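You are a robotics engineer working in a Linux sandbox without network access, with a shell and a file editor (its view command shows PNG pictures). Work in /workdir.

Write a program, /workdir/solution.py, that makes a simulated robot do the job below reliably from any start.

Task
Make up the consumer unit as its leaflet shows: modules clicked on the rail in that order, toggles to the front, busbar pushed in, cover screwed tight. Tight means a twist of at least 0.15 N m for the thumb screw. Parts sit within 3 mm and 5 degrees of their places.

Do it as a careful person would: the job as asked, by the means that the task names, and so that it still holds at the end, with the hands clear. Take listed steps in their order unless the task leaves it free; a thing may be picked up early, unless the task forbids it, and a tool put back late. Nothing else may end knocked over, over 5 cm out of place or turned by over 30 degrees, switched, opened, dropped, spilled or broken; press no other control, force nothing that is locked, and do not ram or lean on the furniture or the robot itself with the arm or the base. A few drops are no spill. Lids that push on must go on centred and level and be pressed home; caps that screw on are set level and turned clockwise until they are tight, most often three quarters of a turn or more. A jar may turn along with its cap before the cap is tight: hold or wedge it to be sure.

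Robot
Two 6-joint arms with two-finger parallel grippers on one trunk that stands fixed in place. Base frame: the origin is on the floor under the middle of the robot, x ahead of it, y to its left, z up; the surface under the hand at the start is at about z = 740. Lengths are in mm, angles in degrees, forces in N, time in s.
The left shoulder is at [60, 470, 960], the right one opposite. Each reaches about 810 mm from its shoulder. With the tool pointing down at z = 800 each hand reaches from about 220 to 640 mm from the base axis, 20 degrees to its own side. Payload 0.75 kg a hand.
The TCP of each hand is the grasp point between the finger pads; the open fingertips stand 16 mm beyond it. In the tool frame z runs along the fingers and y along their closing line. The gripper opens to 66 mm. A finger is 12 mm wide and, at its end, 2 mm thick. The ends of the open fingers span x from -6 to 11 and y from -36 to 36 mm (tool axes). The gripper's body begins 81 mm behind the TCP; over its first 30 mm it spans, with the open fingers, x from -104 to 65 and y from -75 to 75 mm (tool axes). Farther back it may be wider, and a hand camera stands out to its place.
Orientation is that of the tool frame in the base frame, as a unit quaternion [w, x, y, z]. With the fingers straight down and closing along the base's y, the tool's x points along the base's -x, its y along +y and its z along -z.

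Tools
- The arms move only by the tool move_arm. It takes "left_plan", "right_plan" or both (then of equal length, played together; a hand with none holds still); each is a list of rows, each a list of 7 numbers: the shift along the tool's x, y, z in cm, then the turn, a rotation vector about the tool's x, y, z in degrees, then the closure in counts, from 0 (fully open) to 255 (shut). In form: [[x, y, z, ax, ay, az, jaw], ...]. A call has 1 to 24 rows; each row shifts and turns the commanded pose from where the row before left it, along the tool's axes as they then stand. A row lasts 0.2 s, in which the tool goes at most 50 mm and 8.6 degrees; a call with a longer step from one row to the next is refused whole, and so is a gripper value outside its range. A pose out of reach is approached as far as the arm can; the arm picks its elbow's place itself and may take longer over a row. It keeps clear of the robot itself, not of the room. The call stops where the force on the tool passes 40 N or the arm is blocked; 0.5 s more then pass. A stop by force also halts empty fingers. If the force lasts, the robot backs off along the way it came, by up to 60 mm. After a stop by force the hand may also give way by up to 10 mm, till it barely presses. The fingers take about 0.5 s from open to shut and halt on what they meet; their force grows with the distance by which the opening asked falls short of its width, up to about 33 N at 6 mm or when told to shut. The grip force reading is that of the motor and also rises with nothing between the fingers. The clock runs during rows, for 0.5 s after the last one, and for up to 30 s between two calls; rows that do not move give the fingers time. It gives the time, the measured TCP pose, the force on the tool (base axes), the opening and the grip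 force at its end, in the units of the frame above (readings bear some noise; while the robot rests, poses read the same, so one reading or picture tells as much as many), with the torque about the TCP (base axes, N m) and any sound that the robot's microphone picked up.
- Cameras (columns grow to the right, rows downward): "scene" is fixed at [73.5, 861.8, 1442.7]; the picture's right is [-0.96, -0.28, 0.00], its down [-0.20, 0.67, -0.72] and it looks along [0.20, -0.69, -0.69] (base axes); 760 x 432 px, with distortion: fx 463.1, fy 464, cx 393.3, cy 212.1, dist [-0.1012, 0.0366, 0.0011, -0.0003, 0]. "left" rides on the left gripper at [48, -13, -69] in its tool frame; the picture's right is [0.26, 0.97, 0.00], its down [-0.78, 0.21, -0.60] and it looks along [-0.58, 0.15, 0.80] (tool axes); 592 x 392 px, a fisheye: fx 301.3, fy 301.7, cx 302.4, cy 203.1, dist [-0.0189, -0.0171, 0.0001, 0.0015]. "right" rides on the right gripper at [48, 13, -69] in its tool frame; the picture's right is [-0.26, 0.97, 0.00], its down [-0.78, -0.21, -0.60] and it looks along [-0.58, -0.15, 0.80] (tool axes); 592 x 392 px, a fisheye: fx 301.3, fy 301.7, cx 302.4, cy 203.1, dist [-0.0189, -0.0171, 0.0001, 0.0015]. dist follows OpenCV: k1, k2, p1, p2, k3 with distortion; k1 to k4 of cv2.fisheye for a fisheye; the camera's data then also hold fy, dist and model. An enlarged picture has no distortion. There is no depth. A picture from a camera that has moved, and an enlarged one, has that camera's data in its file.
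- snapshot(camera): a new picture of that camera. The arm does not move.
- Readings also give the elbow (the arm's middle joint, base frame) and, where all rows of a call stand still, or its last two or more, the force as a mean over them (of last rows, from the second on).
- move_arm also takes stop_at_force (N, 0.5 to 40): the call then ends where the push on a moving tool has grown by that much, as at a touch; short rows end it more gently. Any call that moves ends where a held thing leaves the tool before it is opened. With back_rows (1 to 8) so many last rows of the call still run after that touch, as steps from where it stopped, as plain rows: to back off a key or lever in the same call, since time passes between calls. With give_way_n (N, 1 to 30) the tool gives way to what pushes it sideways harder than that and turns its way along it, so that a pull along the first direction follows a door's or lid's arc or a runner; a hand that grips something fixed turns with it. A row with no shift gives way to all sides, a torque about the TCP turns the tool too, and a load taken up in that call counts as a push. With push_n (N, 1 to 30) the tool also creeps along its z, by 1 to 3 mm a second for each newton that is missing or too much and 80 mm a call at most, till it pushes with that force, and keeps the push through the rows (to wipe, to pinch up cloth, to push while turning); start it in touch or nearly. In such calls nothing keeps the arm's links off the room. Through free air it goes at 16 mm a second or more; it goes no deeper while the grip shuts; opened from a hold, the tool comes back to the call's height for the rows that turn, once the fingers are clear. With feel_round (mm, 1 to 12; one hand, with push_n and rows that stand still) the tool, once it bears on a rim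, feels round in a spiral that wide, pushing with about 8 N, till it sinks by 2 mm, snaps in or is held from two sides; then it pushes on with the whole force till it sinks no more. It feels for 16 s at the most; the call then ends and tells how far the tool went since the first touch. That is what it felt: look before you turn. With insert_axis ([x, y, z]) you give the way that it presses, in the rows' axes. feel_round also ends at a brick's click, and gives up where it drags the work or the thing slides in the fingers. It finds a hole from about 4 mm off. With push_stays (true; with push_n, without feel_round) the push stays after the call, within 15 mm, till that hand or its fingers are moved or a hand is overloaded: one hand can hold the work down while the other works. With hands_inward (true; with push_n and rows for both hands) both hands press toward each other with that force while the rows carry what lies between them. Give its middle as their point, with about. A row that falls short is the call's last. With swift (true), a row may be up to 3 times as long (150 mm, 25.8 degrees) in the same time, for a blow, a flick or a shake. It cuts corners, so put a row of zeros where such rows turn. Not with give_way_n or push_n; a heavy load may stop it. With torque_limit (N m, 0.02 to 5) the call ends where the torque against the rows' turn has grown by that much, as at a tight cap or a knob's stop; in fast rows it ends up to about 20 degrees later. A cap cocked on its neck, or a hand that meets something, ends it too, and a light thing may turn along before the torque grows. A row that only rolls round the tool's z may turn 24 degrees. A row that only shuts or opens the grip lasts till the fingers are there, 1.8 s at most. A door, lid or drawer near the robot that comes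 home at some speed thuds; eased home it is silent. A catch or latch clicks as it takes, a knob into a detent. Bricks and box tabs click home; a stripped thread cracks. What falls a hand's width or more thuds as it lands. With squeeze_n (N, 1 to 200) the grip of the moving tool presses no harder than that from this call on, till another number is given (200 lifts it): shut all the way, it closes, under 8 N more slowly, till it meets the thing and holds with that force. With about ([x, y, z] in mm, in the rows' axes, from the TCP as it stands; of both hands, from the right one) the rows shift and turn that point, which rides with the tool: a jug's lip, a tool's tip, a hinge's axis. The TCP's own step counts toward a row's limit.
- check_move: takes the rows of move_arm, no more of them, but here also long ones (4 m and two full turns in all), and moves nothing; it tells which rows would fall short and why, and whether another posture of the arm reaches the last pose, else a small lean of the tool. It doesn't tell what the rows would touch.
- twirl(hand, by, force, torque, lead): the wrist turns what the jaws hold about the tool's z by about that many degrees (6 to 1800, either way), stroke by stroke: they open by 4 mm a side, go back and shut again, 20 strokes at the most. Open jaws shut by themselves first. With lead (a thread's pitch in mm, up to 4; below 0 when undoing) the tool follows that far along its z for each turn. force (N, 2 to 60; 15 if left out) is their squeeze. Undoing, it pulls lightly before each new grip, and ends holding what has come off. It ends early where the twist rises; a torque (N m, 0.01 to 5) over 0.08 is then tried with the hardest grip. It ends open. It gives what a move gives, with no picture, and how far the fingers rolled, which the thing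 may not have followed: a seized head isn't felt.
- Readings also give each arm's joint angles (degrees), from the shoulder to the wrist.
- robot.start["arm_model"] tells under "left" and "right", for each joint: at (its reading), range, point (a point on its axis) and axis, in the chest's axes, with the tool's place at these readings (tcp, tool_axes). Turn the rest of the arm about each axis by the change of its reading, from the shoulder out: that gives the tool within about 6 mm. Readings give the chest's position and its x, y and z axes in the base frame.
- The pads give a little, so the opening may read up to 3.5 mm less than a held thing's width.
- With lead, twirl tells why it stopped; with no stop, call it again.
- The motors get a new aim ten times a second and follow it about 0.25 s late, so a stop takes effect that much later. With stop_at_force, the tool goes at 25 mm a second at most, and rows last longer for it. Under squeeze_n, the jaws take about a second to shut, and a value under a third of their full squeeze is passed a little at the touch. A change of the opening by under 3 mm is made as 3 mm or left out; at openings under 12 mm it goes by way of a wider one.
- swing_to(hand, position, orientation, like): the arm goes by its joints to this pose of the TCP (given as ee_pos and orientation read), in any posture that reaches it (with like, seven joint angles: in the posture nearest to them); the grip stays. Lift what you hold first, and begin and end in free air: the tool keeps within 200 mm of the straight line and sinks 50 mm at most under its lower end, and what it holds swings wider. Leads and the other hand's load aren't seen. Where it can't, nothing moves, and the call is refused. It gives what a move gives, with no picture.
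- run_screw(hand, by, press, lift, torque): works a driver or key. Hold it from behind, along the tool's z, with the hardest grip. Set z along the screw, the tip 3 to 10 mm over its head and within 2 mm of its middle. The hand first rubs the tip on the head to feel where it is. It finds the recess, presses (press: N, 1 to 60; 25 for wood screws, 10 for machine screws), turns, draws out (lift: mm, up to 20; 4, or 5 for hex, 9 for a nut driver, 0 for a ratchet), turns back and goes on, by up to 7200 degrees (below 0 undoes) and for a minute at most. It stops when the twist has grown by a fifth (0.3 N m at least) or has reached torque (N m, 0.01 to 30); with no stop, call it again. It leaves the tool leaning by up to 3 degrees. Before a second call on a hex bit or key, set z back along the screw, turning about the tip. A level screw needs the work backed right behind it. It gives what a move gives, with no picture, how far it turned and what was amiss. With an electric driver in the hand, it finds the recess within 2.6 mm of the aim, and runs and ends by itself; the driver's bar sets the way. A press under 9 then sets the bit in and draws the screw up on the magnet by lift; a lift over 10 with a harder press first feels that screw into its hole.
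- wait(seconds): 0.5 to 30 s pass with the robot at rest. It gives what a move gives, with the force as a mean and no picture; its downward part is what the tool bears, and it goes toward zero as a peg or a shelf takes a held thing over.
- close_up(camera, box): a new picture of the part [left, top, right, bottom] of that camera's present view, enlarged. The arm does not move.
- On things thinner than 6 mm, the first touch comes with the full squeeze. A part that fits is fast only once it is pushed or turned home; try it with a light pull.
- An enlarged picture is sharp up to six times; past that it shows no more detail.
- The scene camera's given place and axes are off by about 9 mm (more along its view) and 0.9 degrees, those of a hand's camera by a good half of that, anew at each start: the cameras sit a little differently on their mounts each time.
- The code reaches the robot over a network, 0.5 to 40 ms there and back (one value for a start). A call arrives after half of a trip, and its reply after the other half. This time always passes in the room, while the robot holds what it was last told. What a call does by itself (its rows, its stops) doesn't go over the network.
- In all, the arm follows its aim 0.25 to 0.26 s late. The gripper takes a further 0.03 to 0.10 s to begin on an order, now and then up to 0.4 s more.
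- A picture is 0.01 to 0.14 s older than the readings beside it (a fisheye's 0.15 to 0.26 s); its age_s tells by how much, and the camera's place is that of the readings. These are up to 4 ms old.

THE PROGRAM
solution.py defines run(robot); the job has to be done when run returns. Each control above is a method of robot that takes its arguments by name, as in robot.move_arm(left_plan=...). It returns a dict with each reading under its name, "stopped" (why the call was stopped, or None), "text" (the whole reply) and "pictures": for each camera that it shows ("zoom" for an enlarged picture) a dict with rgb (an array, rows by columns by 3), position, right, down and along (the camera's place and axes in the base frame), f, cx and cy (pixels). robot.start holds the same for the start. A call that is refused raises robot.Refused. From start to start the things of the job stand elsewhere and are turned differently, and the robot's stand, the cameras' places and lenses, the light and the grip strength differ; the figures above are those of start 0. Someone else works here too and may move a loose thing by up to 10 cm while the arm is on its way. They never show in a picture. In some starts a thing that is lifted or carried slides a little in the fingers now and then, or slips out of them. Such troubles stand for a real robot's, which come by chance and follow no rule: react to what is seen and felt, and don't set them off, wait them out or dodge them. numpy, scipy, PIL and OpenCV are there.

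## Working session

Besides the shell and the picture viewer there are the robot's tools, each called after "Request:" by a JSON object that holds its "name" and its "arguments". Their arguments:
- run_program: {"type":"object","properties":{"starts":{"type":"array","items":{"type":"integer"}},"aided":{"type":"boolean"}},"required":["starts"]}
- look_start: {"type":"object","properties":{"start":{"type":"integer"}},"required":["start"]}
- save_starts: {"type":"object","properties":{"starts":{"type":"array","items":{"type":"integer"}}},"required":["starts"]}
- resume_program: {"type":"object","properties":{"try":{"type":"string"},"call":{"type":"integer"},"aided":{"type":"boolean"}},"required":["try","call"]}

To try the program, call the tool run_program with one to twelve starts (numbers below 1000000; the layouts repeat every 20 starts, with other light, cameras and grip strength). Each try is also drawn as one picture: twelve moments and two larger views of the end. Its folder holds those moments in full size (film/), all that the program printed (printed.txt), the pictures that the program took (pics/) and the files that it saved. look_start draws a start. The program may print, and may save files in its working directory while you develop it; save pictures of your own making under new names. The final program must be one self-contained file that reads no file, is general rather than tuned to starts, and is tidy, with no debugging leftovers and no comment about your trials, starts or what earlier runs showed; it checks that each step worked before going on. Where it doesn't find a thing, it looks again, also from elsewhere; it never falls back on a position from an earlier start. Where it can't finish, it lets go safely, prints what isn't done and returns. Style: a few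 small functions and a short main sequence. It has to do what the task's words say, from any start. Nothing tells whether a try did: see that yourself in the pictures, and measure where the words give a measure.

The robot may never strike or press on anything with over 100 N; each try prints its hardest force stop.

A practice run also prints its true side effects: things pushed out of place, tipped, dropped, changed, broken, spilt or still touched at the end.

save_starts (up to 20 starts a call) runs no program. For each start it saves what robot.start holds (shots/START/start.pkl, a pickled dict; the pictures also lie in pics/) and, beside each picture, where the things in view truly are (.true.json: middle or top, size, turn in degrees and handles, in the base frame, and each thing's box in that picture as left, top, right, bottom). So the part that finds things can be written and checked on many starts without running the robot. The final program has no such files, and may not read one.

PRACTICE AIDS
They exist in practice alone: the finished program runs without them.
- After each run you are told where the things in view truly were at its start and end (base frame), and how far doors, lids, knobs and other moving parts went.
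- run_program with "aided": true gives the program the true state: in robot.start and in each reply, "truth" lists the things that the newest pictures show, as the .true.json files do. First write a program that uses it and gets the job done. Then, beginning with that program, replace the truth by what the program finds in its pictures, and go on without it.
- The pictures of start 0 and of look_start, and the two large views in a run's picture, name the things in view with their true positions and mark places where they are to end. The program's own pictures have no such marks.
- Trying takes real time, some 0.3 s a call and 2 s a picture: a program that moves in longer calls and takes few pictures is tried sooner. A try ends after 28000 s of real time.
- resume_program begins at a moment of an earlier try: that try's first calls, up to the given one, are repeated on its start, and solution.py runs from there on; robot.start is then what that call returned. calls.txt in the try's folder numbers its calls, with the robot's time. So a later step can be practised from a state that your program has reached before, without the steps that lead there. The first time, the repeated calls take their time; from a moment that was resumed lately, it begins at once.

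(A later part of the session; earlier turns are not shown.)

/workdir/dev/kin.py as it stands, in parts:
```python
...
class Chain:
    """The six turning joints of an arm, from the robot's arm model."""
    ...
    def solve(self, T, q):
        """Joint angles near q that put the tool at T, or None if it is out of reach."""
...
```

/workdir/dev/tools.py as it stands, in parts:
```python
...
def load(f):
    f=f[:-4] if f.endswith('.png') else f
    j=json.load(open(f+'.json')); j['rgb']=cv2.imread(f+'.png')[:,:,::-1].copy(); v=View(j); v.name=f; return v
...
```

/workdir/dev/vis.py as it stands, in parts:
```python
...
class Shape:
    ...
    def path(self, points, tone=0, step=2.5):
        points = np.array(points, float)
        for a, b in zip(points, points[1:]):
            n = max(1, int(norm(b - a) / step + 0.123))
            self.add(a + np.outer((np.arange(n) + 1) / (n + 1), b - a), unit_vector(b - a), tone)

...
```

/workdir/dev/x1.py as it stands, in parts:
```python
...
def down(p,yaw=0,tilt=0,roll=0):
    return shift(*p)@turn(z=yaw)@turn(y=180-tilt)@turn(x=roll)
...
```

```bash
cd /workdir; for f in tools x1; do echo "=== $f"; cat dev/$f.py; done; echo; cat solution.py; cat dev/mont.py
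```

```text
=== tools
import json,sys,glob,pickle
from vis import *
np.set_printoptions(precision=2,suppress=True,linewidth=200)
def load(f):
    f=f[:-4] if f.endswith('.png') else f
    j=json.load(open(f+'.json')); j['rgb']=cv2.imread(f+'.png')[:,:,::-1].copy(); v=View(j); v.name=f; return v
def draw(view,items,scale=1.5,others=()):
    im=cv2.resize(view.rgb[:,:,::-1],None,fx=scale,fy=scale,interpolation=cv2.INTER_CUBIC)
    for shape,T in items:
        ot=[(s,t) for s,t in items if t is not T]+list(others)
        idx,normal,place,st=edge_marks(view,T,shape,ot,3)
        if not len(idx): continue
        w=edge_rows(view,apply(T,shape.P[idx]),normal,place,st,0.9)[1]
        uv=(view.project(apply(T,shape.P[idx]))+.5)*scale-.5
        for p,ww in zip(uv,w): cv2.circle(im,(int(round(p[0]*16)),int(round(p[1]*16))),18,(0,255,0) if ww>.4 else (255,0,255),-1,cv2.LINE_AA,4)
    return im
def sheet(ims,cols,out='/workdir/tmp/a.png'):
    H=max(i.shape[0] for i in ims); W=max(i.shape[1] for i in ims)
    ims=[np.pad(i,((0,H-i.shape[0]),(0,W-i.shape[1]),(0,0))) for i in ims]
    while len(ims)%cols: ims.append(ims[0]*0)
    cv2.imwrite(out,np.vstack([np.hstack(ims[r:r+cols]) for r in range(0,len(ims),cols)]))
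def pnp(view,P,p):
    k=np.array([[view.f[0],0,view.c[0]],[0,view.f[1],view.c[1]],[0,0,1]]);P=np.array(P,float);p=np.array(p,float)
    ok,r,t=cv2.solvePnP(P,p,k,None,flags=cv2.SOLVEPNP_SQPNP); r,t=cv2.solvePnPRefineLM(P,p,k,None,r,t)
    T=np.eye(4);T[:3,:3]=cv2.Rodrigues(r)[0];T[:3,3]=t.ravel(); return T
def bundle(obs,make,par,free,reaches=(8,5,3,3),sd=2.0):
    """obs: list of [view,T,variant]; make(par,variant)->Shape"""
    par=dict(par); p0=dict(par); n=len(free)
    for reach in reaches:
        marks=[edge_marks(v,T,make(par,var),(),reach) for v,T,var in obs]
        for sigma in np.geomspace(.6*reach,max(.7,.2*reach),4):
            N=n+6*len(obs); H=np.zeros((N,N)); g=np.zeros(N); cache={}
            for i,((v,T,var),(idx,normal,place,st)) in enumerate(zip(obs,marks)):
                if var not in cache:
                    s=make(par,var); cache[var]=(s,[(make({**par,k:par[k]+1e-5},var).P-s.P)/1e-5 for k in free])
                s,dP=cache[var]
                if len(idx)==0 or idx.max()>=len(s.P): continue
                Pc=apply(T,s.P[idx]); miss,w,slope=edge_rows(v,Pc,normal,place,st,sigma)
                J=np.zeros((len(idx),N)); J[:,n+6*i:n+6*i+6]=np.c_[slope,np.radians(np.cross(Pc-T[:3,3],slope))]
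                for k in range(n): J[:,k]=((dP[k][idx]@T[:3,:3].T)*slope).sum(1)
                Jw=J.T*w/sigma**2; H+=Jw@J; g+=Jw@miss
            H+=np.diag([1/sd**2]*n+[1/20**2]*(N-n)); g[:n]+=[(p0[k]-par[k])/sd**2 for k in free]
            x=np.linalg.solve(H,g); npar={**par,**{k:par[k]+x[j] for j,k in enumerate(free)}}
            for i,o in enumerate(obs): o[1]=nudge(o[1],x[n+6*i:n+6*i+6])
            same=all(len(make(npar,var).P)==len(cache[var][0].P) for var in cache); par=npar
            if not same: break
    C=np.sqrt(np.diag(np.linalg.inv(H)))
    print(', '.join(f'{k}={par[k]:.2f}'+(f'(±{C[j]:.1f})' if C[j]>.15 else '') for j,k in enumerate(free)))
    return par
def bundle2(groups,make,par,free,reaches=(8,5,3,3),sd=2.0,others=()):
    """groups: list of dict(T,views=[(view,var)],prior=(T0,sd6))"""
    par=dict(par); p0=dict(par); n=len(free)
    for reach in reaches:
        marks=[[edge_marks(v,G['T'],make(par,var),(),reach) for v,var in G['views']] for G in groups]
        for sigma in np.geomspace(.6*reach,max(.7,.2*reach),4):
            N=n+6*len(groups); H=np.zeros((N,N)); g=np.zeros(N); cache={}
            for i,G in enumerate(groups):
                T=G['T']; sl=slice(n+6*i,n+6*i+6)
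                for (v,var),(idx,normal,place,st) in zip(G['views'],marks[i]):
                    if var not in cache:
                        s=make(par,var); cache[var]=(s,[(make({**par,k:par[k]+1e-6},var).P-s.P)/1e-6 for k in free])
                    s,dP=cache[var]
                    if len(idx)==0 or idx.max()>=len(s.P): continue
                    Pc=apply(T,s.P[idx]); miss,w,slope=edge_rows(v,Pc,normal,place,st,sigma)
                    J=np.zeros((len(idx),N)); J[:,sl]=np.c_[slope,np.radians(np.cross(Pc-T[:3,3],slope))]
                    for k in range(n): J[:,k]=((dP[k][idx]@T[:3,:3].T)*slope).sum(1)
                    Jw=J.T*w/(2*sigma)**2; H+=Jw@J; g+=Jw@miss
                S=np.diag(1/np.square(G['prior'][1])); H[sl,sl]+=S; g[sl]+=S@gap(T,G['prior'][0])
            H[:n,:n]+=np.eye(n)/sd**2; g[:n]+=[(p0[k]-par[k])/sd**2 for k in free]
            x=np.linalg.solve(H,g); npar={**par,**{k:par[k]+x[j] for j,k in enumerate(free)}}
            for i,G in enumerate(groups): G['T']=nudge(G['T'],x[n+6*i:n+6*i+6])
            same=all(len(make(npar,var).P)==len(cache[var][0].P) for var in cache); par=npar
            if not same: break
    C=np.sqrt(np.diag(np.linalg.inv(H)))
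    print(', '.join(f'{k}={par[k]:.2f}'+(f'(±{C[j]:.1f})' if C[j]>.15 else '') for j,k in enumerate(free)))
    return par
=== x1
import pickle,time
from kin import *
from models import *
np.set_printoptions(precision=2,suppress=True,linewidth=200)
def pose(r,h):
    q=r[h+'_orientation']; T=shift(*r[h+'_ee_pos']); T[:3,:3]=Rotation.from_quat([*q[1:],q[0]]).as_matrix(); return T
def down(p,yaw=0,tilt=0,roll=0):
    return shift(*p)@turn(z=yaw)@turn(y=180-tilt)@turn(x=roll)
LOG=[]
class Arm:
    def __init__(s,robot,h):
        s.r=robot; s.h=h; s.last=robot.start; s.c=Chain(robot.start,h); s.cmd=s.c.tool.copy(); s.q=s.c.home.copy(); s.jaw=0
    def rows(s,poses):
        rows=[];A=s.cmd
        for B in poses:
            D=inv(A)@B; rows.append([float(x) for x in [*(D[:3,3]/10),*rotvec(D),s.jaw]]); A=B
        return rows
    def play(s,poses,**kw):
        rows=s.rows(poses)
        for i in range(0,len(rows),24):
            s.last=s.r.move_arm(**{s.h+'_plan':rows[i:i+24]},**kw)
        for P in poses: s.q=s.c.solve(P,s.q)
        s.cmd=poses[-1]; LOG.append(dict(h=s.h,q=s.q.copy(),cmd=s.cmd.copy(),r=s.last)); return s.last
    def go(s,T,step=30,still=0,**kw):
        d=gap(s.cmd,T); n=int(max(1,np.ceil(norm(d[:3])/step),np.ceil(norm(d[3:])/8)))
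        return s.play([nudge(s.cmd,d*(i+1)/n) for i in range(n)]+[T]*still,**kw)
    def zoom(s,box):
        p=s.r.close_up(camera=s.h,box=box)['pictures']['zoom']; LOG[-1]['pic']=p; return p
def save(): pickle.dump(LOG,open('log.pkl','wb'))

import sys; sys.path.insert(0,'/workdir/dev')
from x1 import *
def run(robot):
    a=Arm(robot,'left'); b=Arm(robot,'right')
    b.go(down([250,-330,1050]))
    U=np.array([t['centre'] for t in robot.start['truth'] if t['name']=='consumer unit'][0]); U[2]=0
    box=[120,0,480,300]
    a.go(down(U+[20,40,900],-90)); q0=a.q.copy()
    for k,d in enumerate([.5,1,1.5,2,2.5,2,1.5,1,.5,0,-.5,-1,-1.5,-2,-2.5,-2,-1.5,-1,-.5,0,.5,1]):
        a.go(a.c.forward(q0+d)[0]); 
        if k%2==0: a.zoom(box)
    rng=np.random.default_rng(1)
    for k in range(22):
        yaw=[-90,0,90,-45,45][k*5//22]+rng.uniform(-15,15)
        T=down(U+[rng.uniform(-30,60),rng.uniform(-60,80),rng.uniform(880,960)],yaw,rng.uniform(-20,10),rng.uniform(-10,10))
        q=a.c.solve(T,a.q)
        if q is None or q[2]<25: continue
        a.go(T,still=1); a.zoom(box)
    save()
import cv2,numpy as np,glob,sys
# mont.py out cols size files...
out,cols,size=sys.argv[1],int(sys.argv[2]),int(sys.argv[3])
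ims=[]
for f in sys.argv[4:]:
    i=cv2.imread(f); i=cv2.resize(i,(size,int(size*i.shape[0]/i.shape[1])),interpolation=cv2.INTER_AREA if size<i.shape[1] else cv2.INTER_CUBIC)
    cv2.putText(i,f.split('/')[-1][:-4],(4,14),0,0.45,(0,255,255),1); ims.append(i)
H=max(i.shape[0] for i in ims); ims=[np.pad(i,((0,H-i.shape[0]),(0,0),(0,0))) for i in ims]
while len(ims)%cols: ims.append(ims[0]*0)
cv2.imwrite(out,np.vstack([np.hstack(ims[r:r+cols]) for r in range(0,len(ims),cols)]))
```

View /workdir/start0/pics/000_scene.png

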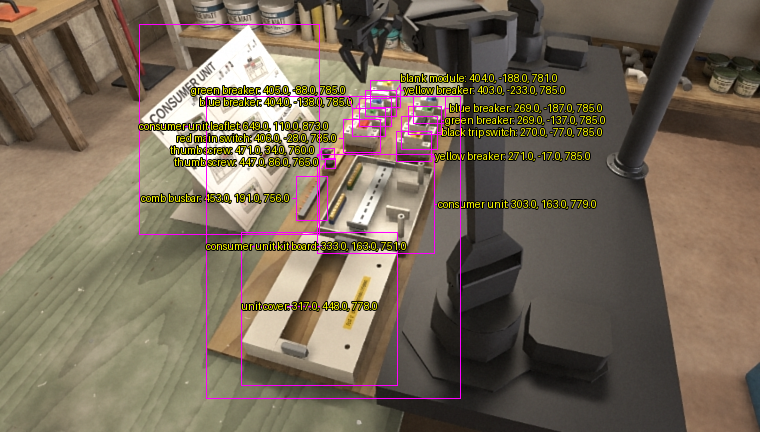

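```bash
cd /workdir; cat tmp/mod.py | head -50; echo ======; cat tmp/cov.py | head -50; echo =====; cat tmp/fing3.py | head -60; cat shots/0/pics/000_scene.true.json | head -c 2500; ls runs/007_start0/pics | grep png | tr '\n' ' '
```

```text
import sys; sys.path.insert(0,'dev')
from tools import *
D='runs/007_start0/pics/'
def make(p,var):
    s=Shape(); g=type('o',(),p)
    w=g.w2 if var==2 else g.w1
    s.block(-w,w,-41,41,g.fz,g.sz)
    s.block(-w,w,-g.ny,g.ny,g.sz,g.nz)
    for a in (-1,1):
        s.solid(-w,w,*sorted([a*g.fy,a*41]),0,g.fz)
        for x in (-w,w): s.path([(x,a*41,g.fz),(x,a*41,0),(x,a*g.fy,0),(x,a*g.fy,g.fz),(x,0,g.fz)])
        s.path([(-w,a*41,0),(w,a*41,0)]); s.path([(-w,a*g.fy,0),(w,a*g.fy,0)])
    for x in ((-9,9) if var==2 else (0,)):
        s.path([(x-g.hw,-41,g.h0),(x+g.hw,-41,g.h0),(x+g.hw,-41,g.h1),(x-g.hw,-41,g.h1),(x-g.hw,-41,g.h0)],-1,1.5)
        if var:
            for y in (g.ra,g.rb): s.ring(x,y,g.sz+.1,g.rr,-1)
    if var:
        s.rect(-w+g.lm,w-g.lm,g.l0,g.l1,g.nz,-1,2)
        s.block(-w+g.tm,w-g.tm,g.t0,g.t1,g.nz,g.tz,0,2)
    return s
par=dict(w1=8.7,w2=17.7,fz=5,sz=46,ny=22.5,nz=63.5,fy=19,hw=4,h0=20,h1=28,ra=-32.5,rb=32.5,rr=4.3,lm=1,l0=-21,l1=9,tm=2,t0=-15,t1=-7,tz=72)
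w=17.7;h=46
Q=[[w,-41,h],[-w,-41,h],[-w,41,h],[w,41,h]]
obs=[]
def best(v,T0,var,n=40,sd=[3,3,3,1,1,1]):
    rng=np.random.default_rng(0); s=make(par,var)
    b=max((fit(v,s,nudge(T0,rng.normal(size=6)*sd),(24,12,6,3)) for k in range(n)),key=lambda r:r[1]*r[2]**.3); print(v.name[-20:],var,b[1:]); return b[0]
for n,p in (('037',[(421,165),(521,304),(256,526),(158,425)]),('035',[(174,147),(352,97),(418,450),(288,482)])):
    v=load(D+n+'_zoom'); obs.append([v,best(v,pnp(v,Q,p),2,8),2])
v=load(D+'047_zoom'); obs.append([v,best(v,pnp(v,[Q[0],Q[1],Q[2],Q[3],[17.7,22.5,63.5],[-17.7,22.5,63.5]],[(140,178),(302,175),(346,485),(233,487),(196,468),(326,463)]),2,8),2])
w=8.7;Q=[[w,-41,h],[-w,-41,h],[-w,41,h],[w,41,h],[w,22.5,63.5],[-w,22.5,63.5],[w,-41,0]]
v=load(D+'042_zoom'); obs.append([v,best(v,pnp(v,[Q[0],Q[1],Q[3],Q[4],[w,-22.5,63.5],[-w,-22.5,63.5]],[(382,180),(439,250),(88,361),(136,400),(303,290),(361,365)]),1,8),1])
v=load(D+'045_zoom'); obs.append([v,best(v,pnp(v,[Q[0],Q[1],Q[3],Q[4],[w,-22.5,63.5],[-w,-22.5,63.5]],[(480,285),(523,342),(243,438),(281,463),(417,380),(462,443)]),1,8),1])
v=load(D+'040_zoom'); obs.append([v,best(v,pnp(v,[Q[0],Q[1],Q[4],Q[5],[w,-22.5,63.5],[-w,-22.5,63.5]],[(73,241),(143,196),(242,483),(304,457),(133,372),(212,330)]),1,8),1])
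obs.append([v,best(v,pnp(v,[Q[0],Q[1],Q[4],Q[5],[w,-22.5,63.5],[-w,-22.5,63.5]],[(284,124),(364,81),(433,403),(507,373),(347,266),(438,218)]),0,8),0])
k=592/380;w=17.7
for f,pts in (('008_start13/pics/006',[(42,158),(292,77),(303,219),(92,259),(153,294),(259,277)]),('008_start13/pics/014',[(90,226),(262,362),(245,297),(94,163),(164,148),(240,233)][:0]),('008_start6/pics/006',None),('008_start9/pics/013',None),('008_start9/pics/011',None)):
    pass
for f,P,pts in (('008_start13/pics/006',[[w,41,0],[w,-41,0],[w,-41,46],[w,41,46],[w,22.5,63.5],[w,-22.5,63.5]],[(58,141),(293,88),(303,219),(92,259),(153,294),(259,277)]),
  ('008_start6/pics/006',[[w,41,0],[w,-41,0],[w,-41,46],[w,41,46],[w,22.5,63.5],[w,-22.5,63.5]],[(111,80),(346,143),(298,251),(96,206),(136,259),(243,280)]),
  ('008_start9/pics/013',[[w,41,0],[w,-41,0],[w,-41,46],[w,41,46],[w,22.5,63.5],[w,-22.5,63.5]],[(259,274),(60,245),(67,154),(296,190),(261,174),(129,158)]),
  ('008_start9/pics/011',[[w,41,0],[w,-41,0],[w,-41,46],[w,41,46],[w,22.5,63.5],[w,-22.5,63.5]],[(190,296),(119,160),(249,165),(278,299),(312,277),(301,201)])):
    v=load('runs/'+f+'_zoom'); obs.append([v,best(v,pnp(v,P,np.array(pts)*k),2,8,[1,1,1,1,1,1]),2])
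par=bundle(obs,make,par,list(par),(8,6,5,4,3,3))
sheet([cv2.resize(draw(v,[(make(par,var),T)],1),(470,470),interpolation=cv2.INTER_AREA) for v,T,var in obs],4)
======
import sys; sys.path.insert(0,'dev')
from tools import *
D='runs/007_start0/pics/'
def make(p,var):
    s=Shape(); g=type('o',(),p); H=42
    s.rect(-125,125,-95,95,H,.5,5); s.rect(-125,125,-95,95,g.z0,0,5)
    s.solid(-125,125,-95,g.w0,g.z0,H); s.solid(-125,125,g.w1,95,g.z0,H)
    s.rect(-g.wx,g.wx,g.w0,g.w1,H,-.5,5)
    for a in (-1,1):
        s.solid(*sorted([a*g.wx,a*125]),-95,95,g.z0,H)
        s.ring(a*g.hx,g.hy,H,g.hr,-1)
        s.block(*sorted([a*g.a0,a*g.a1]),g.b0,g.b1,H,g.hz,-.5)
        s.rect(*sorted([a*g.a0,a*g.a1]),g.b0,g.b1,H+.3,-.5)
    s.rect(-g.lx,g.lx,g.l0,g.l1,H,-1,4)
    return s
par=dict(z0=0,w0=-8.5,w1=39,wx=101,hx=85,hy=-72,hr=4.5,a0=112,a1=122,b0=-18,b1=25,hz=56,lx=55,l0=-67,l1=-53)
H=42;obs=[]
v=load(D+'028_zoom'); obs.append([v,pnp(v,[[125,-95,H],[-125,-95,H],[-125,95,H],[85,-72,H],[-85,-72,H]],[(119,105),(534,204),(440,489),(185,168),(460,231)]),0])
v=load(D+'031_zoom'); obs.append([v,pnp(v,[[-125,95,H],[125,95,H],[85,-72,H],[-85,-72,H]],[(545,162),(346,497),(158,389),(227,105)]),0])
C=shift(317,448,749)@turn(z=-91)
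rng=np.random.default_rng(0)
for f in ('runs/002_start0/pics/004_zoom',D+'008_zoom',D+'003_zoom'):
    v=load(f); T0=inv(v.read)@(C if '002' in f else obs[0][0].read@obs[0][1])
    b=max((fit(v,make(par,0),nudge(T0,rng.normal(size=6)*[8,8,8,1,1,1]),(30,15,8,4,3)) for k in range(30)),key=lambda r:r[1]); print(b[1:]); obs.append([v,b[0],0])
obs=obs[:4]
par=bundle(obs,make,par,list(par),(8,6,5,4,3,3))
ims=[cv2.resize(draw(v,[(make(par,var),T)],1),None,fx=.8,fy=.8,interpolation=cv2.INTER_AREA) for v,T,var in obs[:3]]
def make(p,var):
    s=Shape(); g=type('o',(),p)
    s.block(-65,65,-g.w,g.w,0,14); s.rect(-65,65,-g.w,g.w,0)
    for i in range(7):
        x=g.x0+g.p*(i-3); s.path([(x+g.tw,g.w,g.tz),(x+g.tw,g.tl,g.tz),(x-g.tw,g.tl,g.tz),(x-g.tw,g.w,g.tz)],0,1.5)
    return s
par=dict(w=6,x0=0,p=18,tw=2.3,tz=8,tl=18)
Q=[[65,-6,14],[-65,-6,14],[-65,6,14],[65,6,14]]; obs=[]
v=load(D+'021_zoom'); obs.append([v,pnp(v,Q,[(93,283),(513,367),(503,411),(89,330)]),0])
v=load(D+'023_zoom'); obs.append([v,pnp(v,Q,[(231,503),(309,105),(363,117),(262,509)]),0])
B=obs[0][0].read@obs[0][1]
for f in (D+'003_zoom',D+'006_zoom','runs/002_start0/pics/001_zoom','runs/002_start0/pics/003_zoom'):
    v=load(f); T0=inv(v.read)@B
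    b=max((fit(v,make(par,0),nudge(T0,rng.normal(size=6)*[8,8,8,1,1,1]),(20,10,4,3),prior=(T0,(20,20,20,2,2,2))) for k in range(60)),key=lambda r:r[1]); print(b[1:]); obs.append([v,b[0],0])
par=bundle(obs,make,par,list(par),(8,6,5,4,3,3))
ims+=[cv2.resize(draw(v,[(make(par,var),T)],1),None,fx=.8,fy=.8,interpolation=cv2.INTER_AREA) for v,T,var in obs]
sheet(ims,3)
=====
import sys; sys.path.insert(0,'dev')
from tools import *
S=[pickle.load(open(f'shots/{i}/start.pkl','rb')) for i in range(20)]
M=pickle.load(open('tmp/mount.pkl','rb'))
def seg(s,a,b,n):
    a,b=np.array(a,float),np.array(b,float); s.add(a+np.outer((np.arange(n)+1)/(n+1),b-a),unit_vector(b-a),0)
def make(p,w):
    s=Shape()
    for a,k in ((-1,'m'),(1,'p')):
        g=type('o',(),{x[1:]:v for x,v in p.items() if x[0]==k})
        y=a*(w/2+g.y0); z=-30
        A,B=(g.xa,y,g.za),(g.xb,y+a*g.yb,g.zb)
        seg(s,A,B,10); seg(s,A,(g.xn,y+a*g.yn,z),20); seg(s,B,(g.xf,y+a*g.yf,z),20)
        seg(s,(g.xa,y+a*g.t,g.za),(g.xo,y+a*g.yo,z),20)
        seg(s,(g.v0,y+a*g.vy,g.vz),(g.vn,y+a*g.yn,z),10)
    return s
q=dict(xa=4.3,xb=-5.7,xn=16,xf=-18,yn=2.5,yf=3,t=1,xo=16,yo=25,vn=7,v0=-.6,vz=-2,vy=1,y0=0,yb=0,za=16,zb=16)
par={k+x:v for k in 'mp' for x,v in q.items()}
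D='runs/009_start0/pics/'; G=[]
rng=np.random.default_rng(0); sd=(4,4,4,.4,.4,.4)
def init(v,w,T0,par): return max((fit(v,make(par,w),nudge(T0,rng.normal(size=6)*[3,3,3,.1,.1,.1]),(20,10,5,3),prior=(T0,(5,5,5,.2,.2,.2))) for k in range(12)),key=lambda r:r[1])
for h,ns in (('left',['005','007','009']),('right',['015','017','020'])):
    T0=inv(M[h]); vs=[(load(D+n+'_zoom'),w) for n,w in zip(ns,(65.9,42.9,21.9))]
    G.append(dict(T=init(*vs[0],T0,par)[0],views=vs,prior=(T0,sd),h=h))
par=bundle2(G,make,par,list(par),(14,10,8,6,5,4,3,3),sd=3)
for d in S[1:]:
    for h in M:
        v=View(d.get('pictures',d)[h]); T0=inv(M[h]); b=init(v,65.9,T0,par); G.append(dict(T=b[0],views=[(v,65.9)],prior=(T0,sd),h=h))
par=bundle2(G,make,par,list(par),(6,5,4,3,3,3),sd=3)
E=np.array([gap(np.eye(4),M[g['h']]@g['T']) for g in G]); print(E[:6]); print(E.mean(0),E.std(0),np.abs(E).max(0))
print([round(fit(g['views'][0][0],make(par,65.9),g['T'],())[1],2) if 0 else round(fit(g['views'][0][0],make(par,65.9),g['T'],(3,))[1],2) for g in G])
sheet([(255*(draw(v,[(make(par,var),g['T'])],1)/255.)**.6).astype(np.uint8) for g in G[:2] for v,var in g['views']],3)
{"time_s": 0.0, "things": [{"name": "consumer unit", "centre": [303.0, 163.0, 779.0], "size": [250.0, 190.0, 60.0], "yaw": -91.0, "tilt": 0, "foot_top_z": [749.0, 809.0], "box": [317, 154, 434, 253]}, {"name": "comb busbar", "centre": [453.0, 191.0, 756.0], "size": [130.0, 24.0, 14.0], "yaw": -91.0, "tilt": 0, "foot_top_z": [749.0, 763.0], "box": [296, 176, 327, 220]}, {"name": "unit cover", "centre": [317.0, 448.0, 778.0], "size": [250.0, 190.0, 58.0], "yaw": -91.0, "tilt": 0, "foot_top_z": [749.0, 806.0], "box": [241, 232, 397, 385]}, {"name": "red main switch", "centre": [406.0, -28.0, 785.0], "size": [35.0, 82.0, 73.0], "yaw": -91.0, "tilt":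 0, "foot_top_z": [749.0, 821.0], "box": [343, 119, 380, 152]}, {"name": "black trip switch", "centre": [270.0, -77.0, 785.0], "size": [35.0, 82.0, 73.0], "yaw": -91.0, "tilt": 0, "foot_top_z": [749.0, 821.0], "box": [401, 116, 437, 149]}, {"name": "blue breaker", "centre": [404.0, -138.0, 785.0], "size": [17.0, 82.0, 73.0], "yaw": -91.0, "tilt": 0, "foot_top_z": [749.0, 821.0], "box": [359, 98, 391, 126]}, {"name": "yellow breaker", "centre": [403.0, -233.0, 785.0], "size": [17.0, 82.0, 73.0], "yaw": -91.0, "tilt": 0, "foot_top_z": [749.0, 821.0], "box": [370, 80, 400, 107]}, {"name": "blue breaker", "centre": [269.0, -187.0, 785.0], "size": [17.0, 82.0, 73.0], "yaw": -91.0, "tilt": 0, "foot_top_z": [749.0, 821.0], "box": [413, 96, 445, 123]}, {"name": "green breaker", "centre": [405.0, -88.0, 785.0], "size": [17.0, 82.0, 73.0], "yaw": -91.0, "tilt": 0, "foot_top_z": [749.0, 821.0], "box": [352, 108, 385, 136]}, {"name": "yellow breaker", "centre": [271.0, -17.0, 785.0], "size": [17.0, 82.0, 73.0], "yaw": -91.0, "tilt": 0, "foot_top_z": [749.0, 821.0], "box": [396, 131, 431, 161]}, {"name": "green breaker", "centre": [269.0, -137.0, 785.0], "size": [17.0, 82.0, 73.0], "yaw": -91.0, "tilt": 0, "foot_top_z": [749.0, 821.0], "box": [408, 106, 441, 134]}, {"name": "blank module", "centre": [404.0, -188.0, 781.0], "size": [17.0, 82.0, 64.0], "yaw": -91.0, "tilt": 0, "foot_top_z": [749.0, 812.0], "box": [365, 90, 396, 116]}, {"name": "thumb screw", "centre": [447.0, 86.0, 765.0], "size": [23.0, 23.0, 28.0], "yaw": -91.0, "tilt": 0, "foot_top_z": [751.0, 779.0], "box": [325, 158, 335, 168]}, {"name": "thumb screw", "centre": [471.0, 34.0, 760.0], "size": [23.0, 23.0, 28.0], "yaw": -124.0, "tilt": 90, "foot_top_z": [749.0, 772.0], "box": [321, 148, 334, 159]}, {"name": "consumer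 unit kit board", "centre": [333.0, 163.0, 75000_left.png 000_right.png 000_scene.png 003_zoom.png 006_zoom.png 008_zoom.png 011_zoom.png 013_zoom.png 016_zoom.png 018_zoom.png 021_zoom.png 023_zoom.png 026_zoom.png 028_zoom.png 031_zoom.png 035_zoom.png 037_zoom.png 040_zoom.png 042_zoom.png 045_zoom.png 047_zoom.png 
```

```bash
cd /workdir; D=runs/007_start0/pics; python dev/mont.py tmp/a.png 4 400 $D/003_zoom.png $D/006_zoom.png $D/011_zoom.png $D/016_zoom.png $D/021_zoom.png $D/026_zoom.png $D/028_zoom.png $D/035_zoom.png $D/037_zoom.png $D/040_zoom.png $D/042_zoom.png $D/047_zoom.png; python - <<'E'
import json,glob
for i in range(20):
    t=json.load(open(f'/workdir/shots/{i}/pics/000_scene.true.json'))['things']
    T={}
    for f in glob.glob(f'/workdir/shots/{i}/pics/*.true.json'):
        for x in json.load(open(f))['things']: T[(x['name'],tuple(x['centre']))]=x
    s=f'{i:2d} '
    for (n,c),x in T.items():
        if n in('consumer unit','unit cover','comb busbar','red main switch','black trip switch','thumb screw'): s+=f"{n.split()[-1][:3] if n.split()[0] not in ('red','black') else n[:3]}({c[0]:.0f},{c[1]:.0f},{x['yaw']:.0f}{',t%d'%x['tilt'] if x['tilt'] else ''}) "
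    print(s)
E
```

```text
 0 uni(303,163,-91) bus(453,191,-91) cov(317,448,-91) red(406,-28,-91) bla(270,-77,-91) scr(447,86,-91) scr(471,34,-124,t90) 
 1 uni(361,275,-90) bus(521,336,-90) cov(372,560,-90) red(465,85,-90) bla(311,-134,-114,t90) scr(505,199,-90) scr(505,146,-90) 
 2 uni(336,180,-89) bus(486,211,-89) cov(343,465,-89) red(443,-9,-89) bla(309,-61,-89) scr(482,106,-89) scr(482,53,-89) 
 3 uni(333,316,-90) bus(463,350,-90) cov(322,604,-90) red(420,129,-90) bla(285,79,-90) scr(459,245,-90) scr(459,192,-90) 
 4 uni(298,173,-88) bus(447,207,-88) cov(299,458,-88) red(409,-14,-88) bla(275,-68,-88) scr(445,102,-88) scr(447,49,-88) 
 5 uni(347,166,-89) bus(497,198,-89) cov(353,451,-89) red(455,-23,-89) bla(320,-75,-89) scr(493,93,-89) scr(494,40,-89) 
 6 uni(298,120,-90) bus(448,150,-90) cov(308,405,-90) red(317,-286,-65,t90) bla(268,-120,-90) scr(443,45,-90) scr(443,-8,-90) 
 7 uni(349,153,-88) bus(498,187,-88) cov(351,438,-88) red(459,-34,-88) bla(384,-261,-78,t90) scr(496,82,-88) scr(498,29,-88) 
 8 uni(345,295,-90) bus(495,325,-90) cov(355,580,-90) red(451,105,-90) bla(316,55,-90) scr(490,220,-90) scr(490,167,-90) 
 9 uni(398,268,-92) bus(529,301,-83) cov(419,553,-92) red(569,-60,-2,t75) bla(513,73,-92) scr(540,188,-92) scr(538,135,-92) 
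10 uni(334,139,-90) bus(484,194,-68) cov(346,424,-90) red(438,-52,-90) bla(286,-273,-102,t90) scr(479,63,-90) scr(479,10,-90) 
11 uni(304,169,-90) bus(441,221,88) cov(347,469,-90) red(408,-21,-90) bla(272,-70,-90) scr(448,94,-90) scr(448,41,-90) 
12 uni(339,244,-90) bus(489,273,-90) cov(351,529,-90) red(443,53,-90) bla(308,4,-90) scr(484,168,-90) scr(484,115,-90) 
13 uni(303,269,-92) bus(454,294,-92) cov(353,550,76) red(297,-160,-92,t79) bla(266,30,-92) scr(446,189,-92) scr(444,136,-92) 
14 uni(356,165,-89) bus(505,199,-89) cov(360,451,-89) red(465,-22,-89) bla(331,-75,-89) scr(502,94,-89) scr(504,9,170,t90) 
15 uni(300,360,-90) bus(450,391,-90) cov(308,645,-90) red(406,171,-90) bla(272,120,-90) scr(445,286,-90) scr(446,233,-90) 
16 uni(290,117,-89) bus(439,150,-89) cov(294,402,-89) red(398,-71,-89) bla(264,-124,-89) scr(436,45,-89) scr(437,-8,-89) 
17 uni(360,234,-90) bus(510,264,-90) cov(369,519,-90) red(465,44,-90) bla(330,-6,-90) scr(505,159,-90) scr(505,106,-90) 
18 uni(337,132,-91) bus(486,185,69) cov(352,417,-91) red(440,-60,-91) bla(304,-108,-91) scr(481,55,-91) scr(481,2,-91) 
19 uni(292,330,-90) bus(442,360,-90) cov(301,615,-90) red(398,140,-90) bla(263,90,-90) scr(438,255,-90) scr(438,202,-90) 
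```

View /workdir/tmp/a.png

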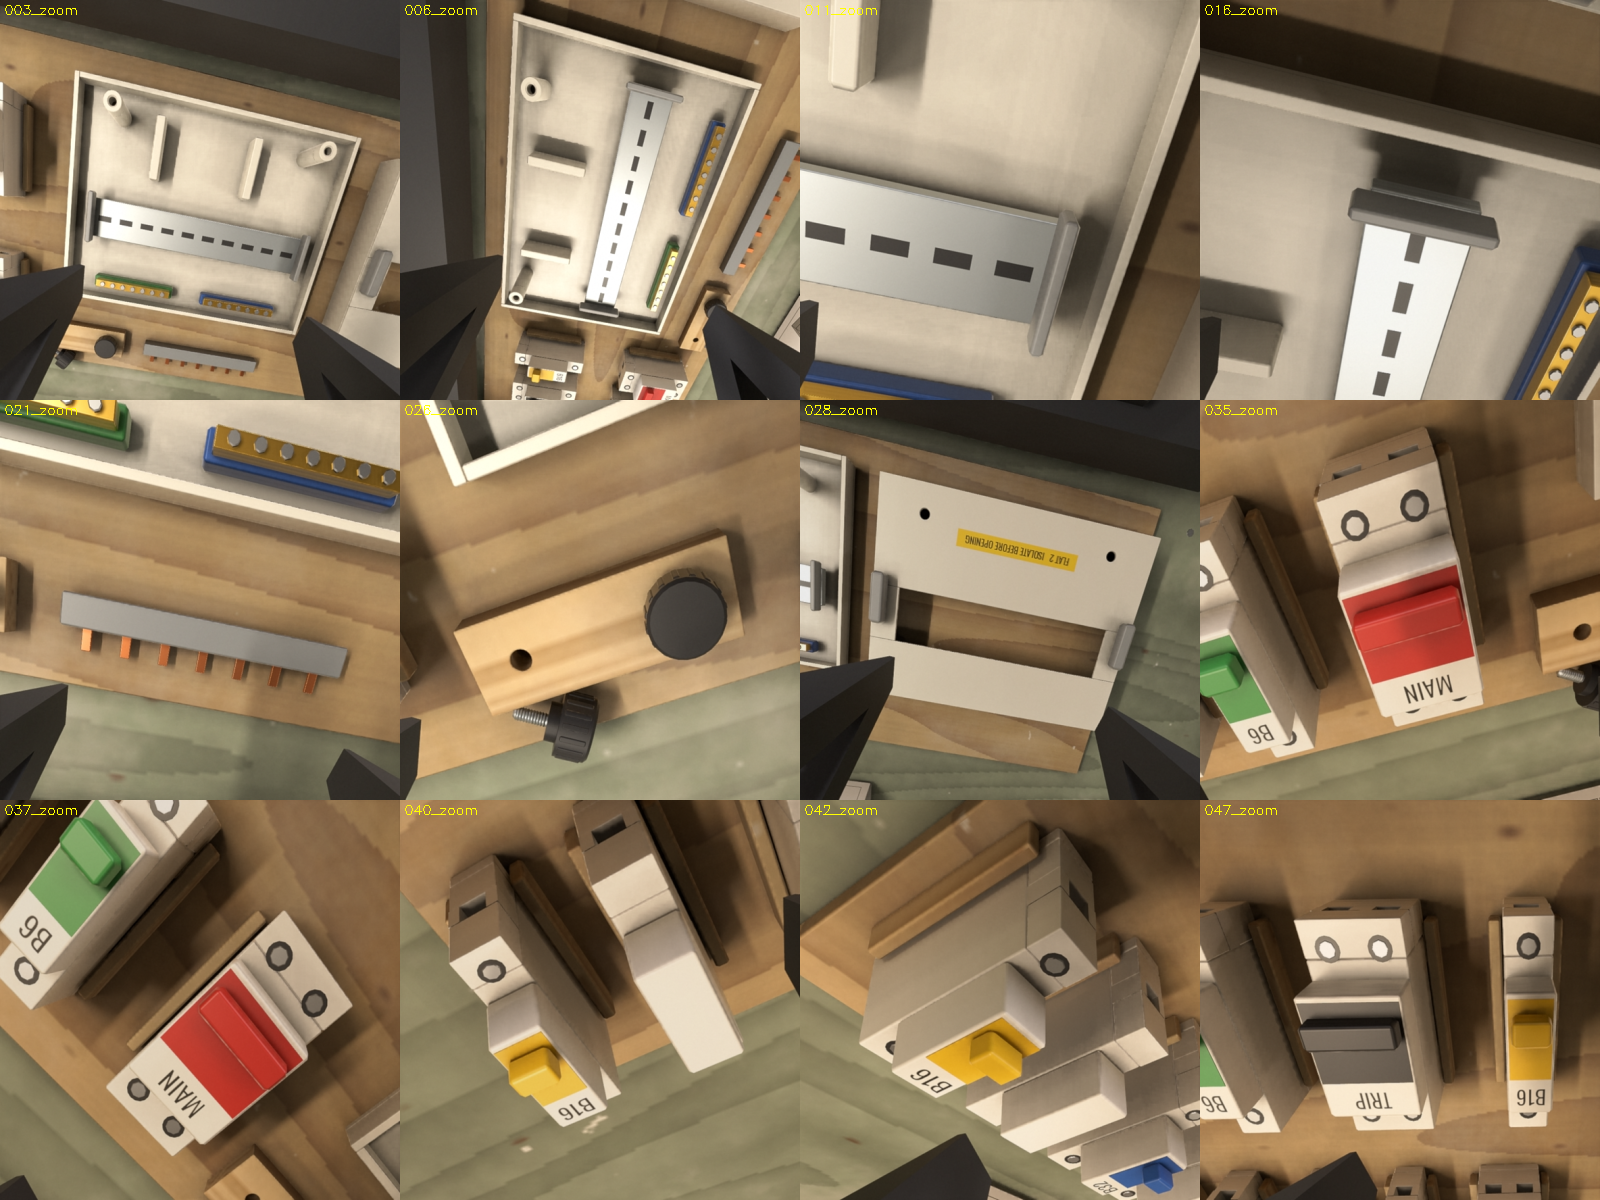

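```bash
cd /workdir; cat > tmp/t.py <<'E'
import sys; sys.path.insert(0,'dev')
from tools import *
from x1 import *
d=pickle.load(open('shots/0/start.pkl','rb')); print(d.keys())
for h in('left','right'):
    c=Chain(d,h); print(c.home,c.range.T,c.points,c.axes,sep='\n')
c=Chain(d,'left')
for p in ([300,360,820],[300,120,820],[400,100,820],[400,0,820],[400,-20,820],[300,650,820],[350,250,950]):
    q=c.solve(down(p,-90),c.home); print(p,q)
for s in (0,8):
    L=pickle.load(open(f'runs/010_start{s}/log.pkl','rb'))
    prev=None
    for e in L[1:]:
        r=np.array(e['r']['left_joint angles'])[Chain.JOINTS]
        if prev is not None: print((r-prev).round(1),(e['q']-r).round(2),e['r']['left_wrist_force'])
        prev=r
    print(L[5]['r']['text']); break
E
python tmp/t.py; cat tmp/an2.py | head -60
```

```text
dict_keys(['stopped', 'text', 't', 'left_ee_pos', 'left_orientation', 'left_wrist_force', 'left_ft_torque', 'left_grip_width', 'left_grip_force', 'left_joint angles', 'left_elbow', 'right_ee_pos', 'right_orientation', 'right_wrist_force', 'right_ft_torque', 'right_grip_width', 'right_grip_force', 'right_joint angles', 'right_elbow', 'chest position', 'chest axes', 'pictures', 'arm_model'])
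[51.36 14.41 71.47  0.08 94.92 51.32]
[[-175. -104.    2. -175. -105. -175.]
 [ 175.   70.  178.  175.  126.  175.]]
[[  60.   470.   911.9]
 [  60.   470.   959.9]
 [ 142.6  366.6 1235.6]
 [ 267.2  210.8 1250. ]
 [ 329.5  132.9 1257.2]
 [ 328.5  134.  1152.4]]
[[ 0.    0.   -1.  ]
 [ 0.78  0.62  0.  ]
 [ 0.78  0.62  0.  ]
 [-0.62  0.78 -0.07]
 [ 0.78  0.62 -0.  ]
 [ 0.01 -0.01  1.  ]]
[61.04 20.3  65.66  0.03 94.84 60.95]
[[-175. -104.    2. -175. -105. -175.]
 [ 175.   70.  178.  175.  126.  175.]]
[[  60.  -470.   911.8]
 [  60.  -470.   959.9]
 [ 137.4 -330.1 1220.6]
 [ 234.  -155.5 1234.7]
 [ 282.3  -68.2 1241.7]
 [ 281.6  -69.5 1137. ]]
[[ 0.    0.    1.  ]
 [-0.88  0.48  0.  ]
 [-0.88  0.48  0.  ]
 [ 0.48  0.87  0.07]
 [-0.88  0.48  0.  ]
 [-0.01 -0.01 -1.  ]]
[300, 360, 820] [ 24.66   3.63 138.14  -0.06  38.24 -65.33]
[300, 120, 820] [ 55.57  26.33 101.15  -0.03  52.56 -34.45]
[400, 100, 820] [ 47.43  39.    77.9   -0.03  63.13 -42.6 ]
[400, 0, 820] [ 54.13  57.36  42.58  -0.02  80.1  -35.91]
[400, -20, 820] [ 55.25  64.86  27.75  -0.02  87.43 -34.79]
[300, 650, 820] [ -36.83    8.73  130.6    -0.05   40.64 -126.83]
[350, 250, 950] [ 37.2    4.49 105.89  -0.03  69.64 -52.82]
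[ 0.1  0.   0.6  0.4  0.1 -0.1] [ 0.35  0.26  0.46 -0.13  0.    0.62] [5.7, -4.3, 1.8]
[0.6 0.  0.7 0.3 0.2 1. ] [0.25 0.76 0.26 0.07 0.3  0.12] [2.6, -1.2, 1.7]
[0.4 0.4 0.2 0.4 0.7 0.1] [0.35 0.86 0.56 0.17 0.1  0.52] [2.0, -0.2, 3.5]
[0.6 0.4 0.6 0.5 0.3 0.9] [0.25 0.96 0.46 0.17 0.3  0.12] [1.2, -1.4, 5.3]
[0.5 0.6 0.6 0.3 0.5 0.5] [0.25 0.86 0.36 0.37 0.3  0.12] [1.6, -1.3, 4.0]
[-0.2  0.   0.   0.1  0.  -0.2] [-0.05  0.36 -0.14 -0.23 -0.2  -0.18] [-1.4, 1.2, 2.0]
[-0.4  0.  -0.2 -0.7 -0.3 -0.7] [-0.15 -0.14 -0.44 -0.03 -0.4   0.02] [-5.2, 3.3, -3.4]
[-0.6  0.  -0.6 -0.4 -0.4 -0.3] [-0.05 -0.64 -0.34 -0.13 -0.5  -0.18] [-2.7, 1.9, -5.4]
[-0.6  0.  -0.4 -0.2 -0.5 -1. ] [ 0.05 -1.14 -0.44 -0.43 -0.5   0.32] [-1.0, 0.5, -6.1]
[-0.2 -0.6 -0.3 -0.8 -0.7 -0.1] [-0.25 -1.04 -0.64 -0.13 -0.3  -0.08] [-0.9, -0.3, -7.2]
[-0.6 -0.3 -0.6 -0.6 -0.5 -0.4] [-0.15 -1.24 -0.54 -0.03 -0.3  -0.18] [-0.4, 1.6, -7.4]
[-0.6 -0.5 -0.6 -0.4 -0.3 -0.8] [-0.05 -1.24 -0.44 -0.13 -0.5   0.12] [-0.5, 0.5, -7.0]
[-0.5 -0.6 -0.2 -0.3 -1.  -0.5] [-0.05 -1.14 -0.74 -0.33  0.    0.12] [-0.7, -0.3, -6.4]
[-0.5 -0.4 -0.6 -0.4 -0.3 -0.4] [-0.05 -1.24 -0.64 -0.43 -0.2   0.02] [-0.6, -0.5, -6.9]
[-0.4 -0.5 -0.5 -0.8 -0.5 -0.6] [-0.15 -1.24 -0.64 -0.13 -0.2   0.12] [-0.6, -1.4, -7.2]
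[ 0.   0.  -0.1  0.5  0.   0.3] [ 0.35 -0.74 -0.04 -0.13  0.3   0.32] [9.6, -7.6, -2.0]
[0.7 0.  0.5 0.2 0.4 0.6] [ 0.15 -0.24 -0.04  0.17  0.4   0.22] [7.0, -7.2, -1.0]
[0.4 0.  0.3 0.6 0.6 0.5] [0.25 0.26 0.16 0.07 0.3  0.22] [4.8, -3.8, 1.7]
[0.4 0.  0.6 0.6 0.3 0.1] [ 0.35  0.76  0.06 -0.03  0.5   0.62] [2.9, -2.4, 3.0]
[0.6 0.3 0.5 0.3 0.5 1. ] [0.25 0.96 0.06 0.17 0.5  0.12] [2.1, -2.8, 4.3]
[0.5 0.5 0.4 0.8 0.5 0.1] [ 0.25  0.96  0.16 -0.13  0.5   0.52] [2.2, -0.8, 4.6]
[0.5 0.6 0.2 0.2 0.8 0.9] [0.25 0.86 0.46 0.17 0.2  0.12] [2.9, -1.0, 4.8]
[  6.2  15.4 -35.3  -8.3  25.5   7. ] [ 0.21  0.74 -0.84 -0.15  0.66  0.24] [-10.5, 14.8, -5.8]
[ -4.1 -12.3  35.5   9.7 -31.1   3.4] [-0.08 -1.24  0.35  0.21 -0.06 -0.02] [8.7, -12.0, -2.2]
[  5.8  10.9 -24.8 -14.1  25.3  -4.7] [ 0.19  1.05 -1.09 -0.09  0.6  -0.35] [-9.6, 14.3, -2.3]
[ -7.1  -9.8  19.9  13.4  -8.6 -14.2] [-0.02 -1.58  0.44  0.23 -0.02  0.03] [9.9, -11.4, -0.8]
[ -0.9  10.8 -18.2  -0.8  12.7  23. ] [-0.11  0.63 -0.53 -0.06  0.32  0.11] [-11.4, 12.2, -1.7]
[  1.3 -23.6  26.3   7.  -24.2  73.7] [ 0.21 -0.94  0.05  0.03  0.06  0.28] [10.2, -9.8, -0.7]
[ -1.5  11.5  -5.    0.3  -5.1 -16.7] [ 0.19  0.65 -0.7  -0.32 -0.12  0.38] [-10.0, 8.4, 0.6]
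[-3.5 -9.3  6.3  0.   5.8 13.6] [ 0.13 -1.04  0.48 -0.21  0.39  0.51] [10.4, -10.5, -2.5]
[ -4.8  11.5 -20.9   4.1  18.8 -16.4] [-0.14  1.   -0.92 -0.14  0.68 -0.17] [-13.0, 9.7, -3.7]
[ 13.  -13.1  16.9 -16.7  -8.6 108.1] [ 0.3  -0.81  0.25  0.12  0.49  0.02] [9.6, -9.8, -1.1]
[ 1.8  3.6 -3.6  4.1  1.4  2.6] [ 0.15  0.91 -0.68  0.13  0.3   0.35] [-7.2, 12.1, -3.9]
[-16.8  -3.8   3.8  16.4 -11.2 -25.4] [ 0.2  -1.11  0.23 -0.16 -0.05  0.34] [10.2, -9.0, 0.2]
[ 16.8   7.7   2.6 -25.1  -9.   49.1] [ 0.2   0.95 -0.38 -0.26  0.11  0.37] [-6.7, 9.0, 0.5]
[-10.1   7.7 -15.2  11.9  16.6 -18.4] [-0.44  0.64 -0.39  0.12  0.4  -0.29] [-12.3, 9.2, -2.4]
[   7.2   -6.9   13.8   -4.    -2.2 -125.6] [ 0.28 -1.02  0.3  -0.12  0.14 -0.36] [9.6, -10.9, -2.4]
[  3.3   9.7 -13.4   2.5   5.4  -2.4] [ 0.18  0.91 -0.87  0.19  0.45 -0.01] [-8.3, 12.5, -1.3]
[ -2.8  -4.9  -2.3  -2.7  -2.2 -19.2] [-0.03 -1.3  -0.56  0.01 -0.17 -0.21] [-0.4, -0.4, -6.9]
[-3.9 -2.9 10.  -3.8 -3.7 20. ] [-0.1  -0.85 -0.32 -0.26  0.48  0.29] [10.6, -11.9, -1.3]
[  3.4   0.    4.8  18.6 -18.5  88. ] [ 0.39 -0.78  0.35 -0.38 -0.08  0.73] [7.6, -8.4, 0.3]
[  4.5  -0.1  -5.7 -12.8  15.8   3.2] [ 0.3  -1.02 -0.7  -0.14  0.55  0.05] [-0.1, 0.9, -8.3]
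[-14.6   0.5  -2.1   6.6   2.2 -21.2] [-0.07  1.09 -1.15 -0.14  0.62  0.12] [-11.0, 8.3, -2.1]
[ 9.9  0.   0.1  4.7 -3.5 -6. ] [ 0.12  1.02  0.14  0.24 -0.03 -0.39] [2.2, -0.7, 5.9]
t: 8.2
left_ee_pos: [299.3, 203.5, 886.7]
left_orientation: [-0.038, 0.7, 0.713, -0.013]
left_wrist_force: [1.2, -1.4, 5.3]
left_ft_torque: [-0.23, -0.31, -0.06]
left_grip_width: 65.9
left_grip_force: 0.1
left_joint angles: [47.2, 11.3, 0.0, 110.1, 1.8, 62.9, -42.7]
left_elbow: [139.8, 384.0, 1242.1]
right_ee_pos: [250.2, -330.1, 1048.2]
right_orientation: [-0.002, 0.002, 1.0, 0.002]
right_wrist_force: [6.8, 5.3, 2.3]
right_ft_torque: [0.04, -0.23, -0.01]
right_grip_width: 65.9
right_grip_force: 0.1
right_joint angles: [36.1, -23.3, 0.0, 115.4, 0.3, 87.9, 36.3]
right_elbow: [8.1, -508.0, 1258.9]
left joints allow a turn about the tool's z of: [130.0, -210.0]
chest position: [0.0, -0.0, 959.9]
chest axes: [[1.0, 0.0, 0.0], [0.0, 1.0, 0.0], [0.0, 0.0, 1.0]]
import sys; sys.path.insert(0,'dev')
from x1 import *
from tools import *
from scipy.optimize import least_squares
for st in (0,8):
    c,mount,out=pickle.load(open(f'tmp/kin{st}.pkl','rb'))
    Q=np.array([c.solve(o[4]@inv(mount),o[0]) for o in out]); E=np.array([o[1] for o in out])-Q
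    def grav(q):
        T,J=c.forward(q); return J[2]/np.radians(1)/400   # lever of a load at the tool
    G=np.array([grav(q) for q in Q])
    for mode in range(4):
        def res(x,raw=False):
            R=[]
            for q,e,g,o in zip(Q,E,G,out):
                qt=q+x[:6]
                if mode>=1: qt=qt+x[15:21]*e
                if mode>=2: qt=qt+x[21:27]*g
                C=c.forward(qt)[0]@nudge(mount,x[6:12]); C=nudge(np.eye(4),np.r_[x[12:14],0,0,0,x[14]])@C if mode==3 else C
                d=gap(C@inv(mount),o[3]@inv(mount)); R.append(d)
            if raw: return np.array(R)
            return np.r_[(np.array(R)*[1,1,1,3,3,3]).ravel(),x[:6]/3*.5,x[6:9]/5*.5,x[9:12]/.4*.5,x[12:14]/.3*.5,x[14]/.3*.5,x[15:21]/1*.5,x[21:27]/1*.5]
        x=least_squares(res,np.zeros(27)).x
        print(st,mode,'rms',res(x,True).std(0),'off',x[:6],'mount',x[6:12],'play',x[15:21],'grav',x[21:27])
    if st==0: print(res(x,True))
```

```bash
cd /workdir; mkdir -p old && cp -r dev old/dev1; python - <<'E'
import cv2,numpy as np
a=cv2.imread('runs/007_start0/pics/026_zoom.png')
a=(255*(a/255.)**.6).astype(np.uint8)
c=cv2.resize(a[220:560,140:500],None,fx=3,fy=3,interpolation=cv2.INTER_CUBIC)
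cv2.imwrite('tmp/a.png',c)
E
cat runs/007_start0/pics/026_zoom.json; echo; cat runs/007_start0/pics/003_zoom.json; grep -n "zoom\|close_up" runs/007_start0/calls.txt | head -20
```

```text
{"position": [399.4, 77.2, 953.5], "right": [0.261, 0.9654, -0.0056], "down": [0.7756, -0.2062, 0.5966], "along": [0.5747, -0.1601, -0.8025], "f": 878.7, "cx": 297.6, "cy": 662.8, "age_s": 0.244}
{"position": [295.0, 139.3, 1105.4], "right": [-0.2447, 0.9686, 0.0423], "down": [0.8972, 0.2097, 0.3887], "along": [0.3676, 0.1331, -0.9204], "f": 496.3, "cx": 275.8, "cy": 500.1, "age_s": 0.239}3:3 3.7 s close_up
5:5 7.0 s close_up
7:7 11.8 s close_up
9:9 14.3 s close_up
11:11 16.4 s close_up
13:13 19.8 s close_up
15:15 21.7 s close_up
17:17 25.0 s close_up
19:19 28.4 s close_up
21:21 30.9 s close_up
23:23 34.9 s close_up
25:25 38.0 s close_up
28:28 44.1 s close_up
30:30 46.6 s close_up
32:32 49.8 s close_up
34:34 53.2 s close_up
36:36 55.1 s close_up
38:38 57.8 s close_up
```

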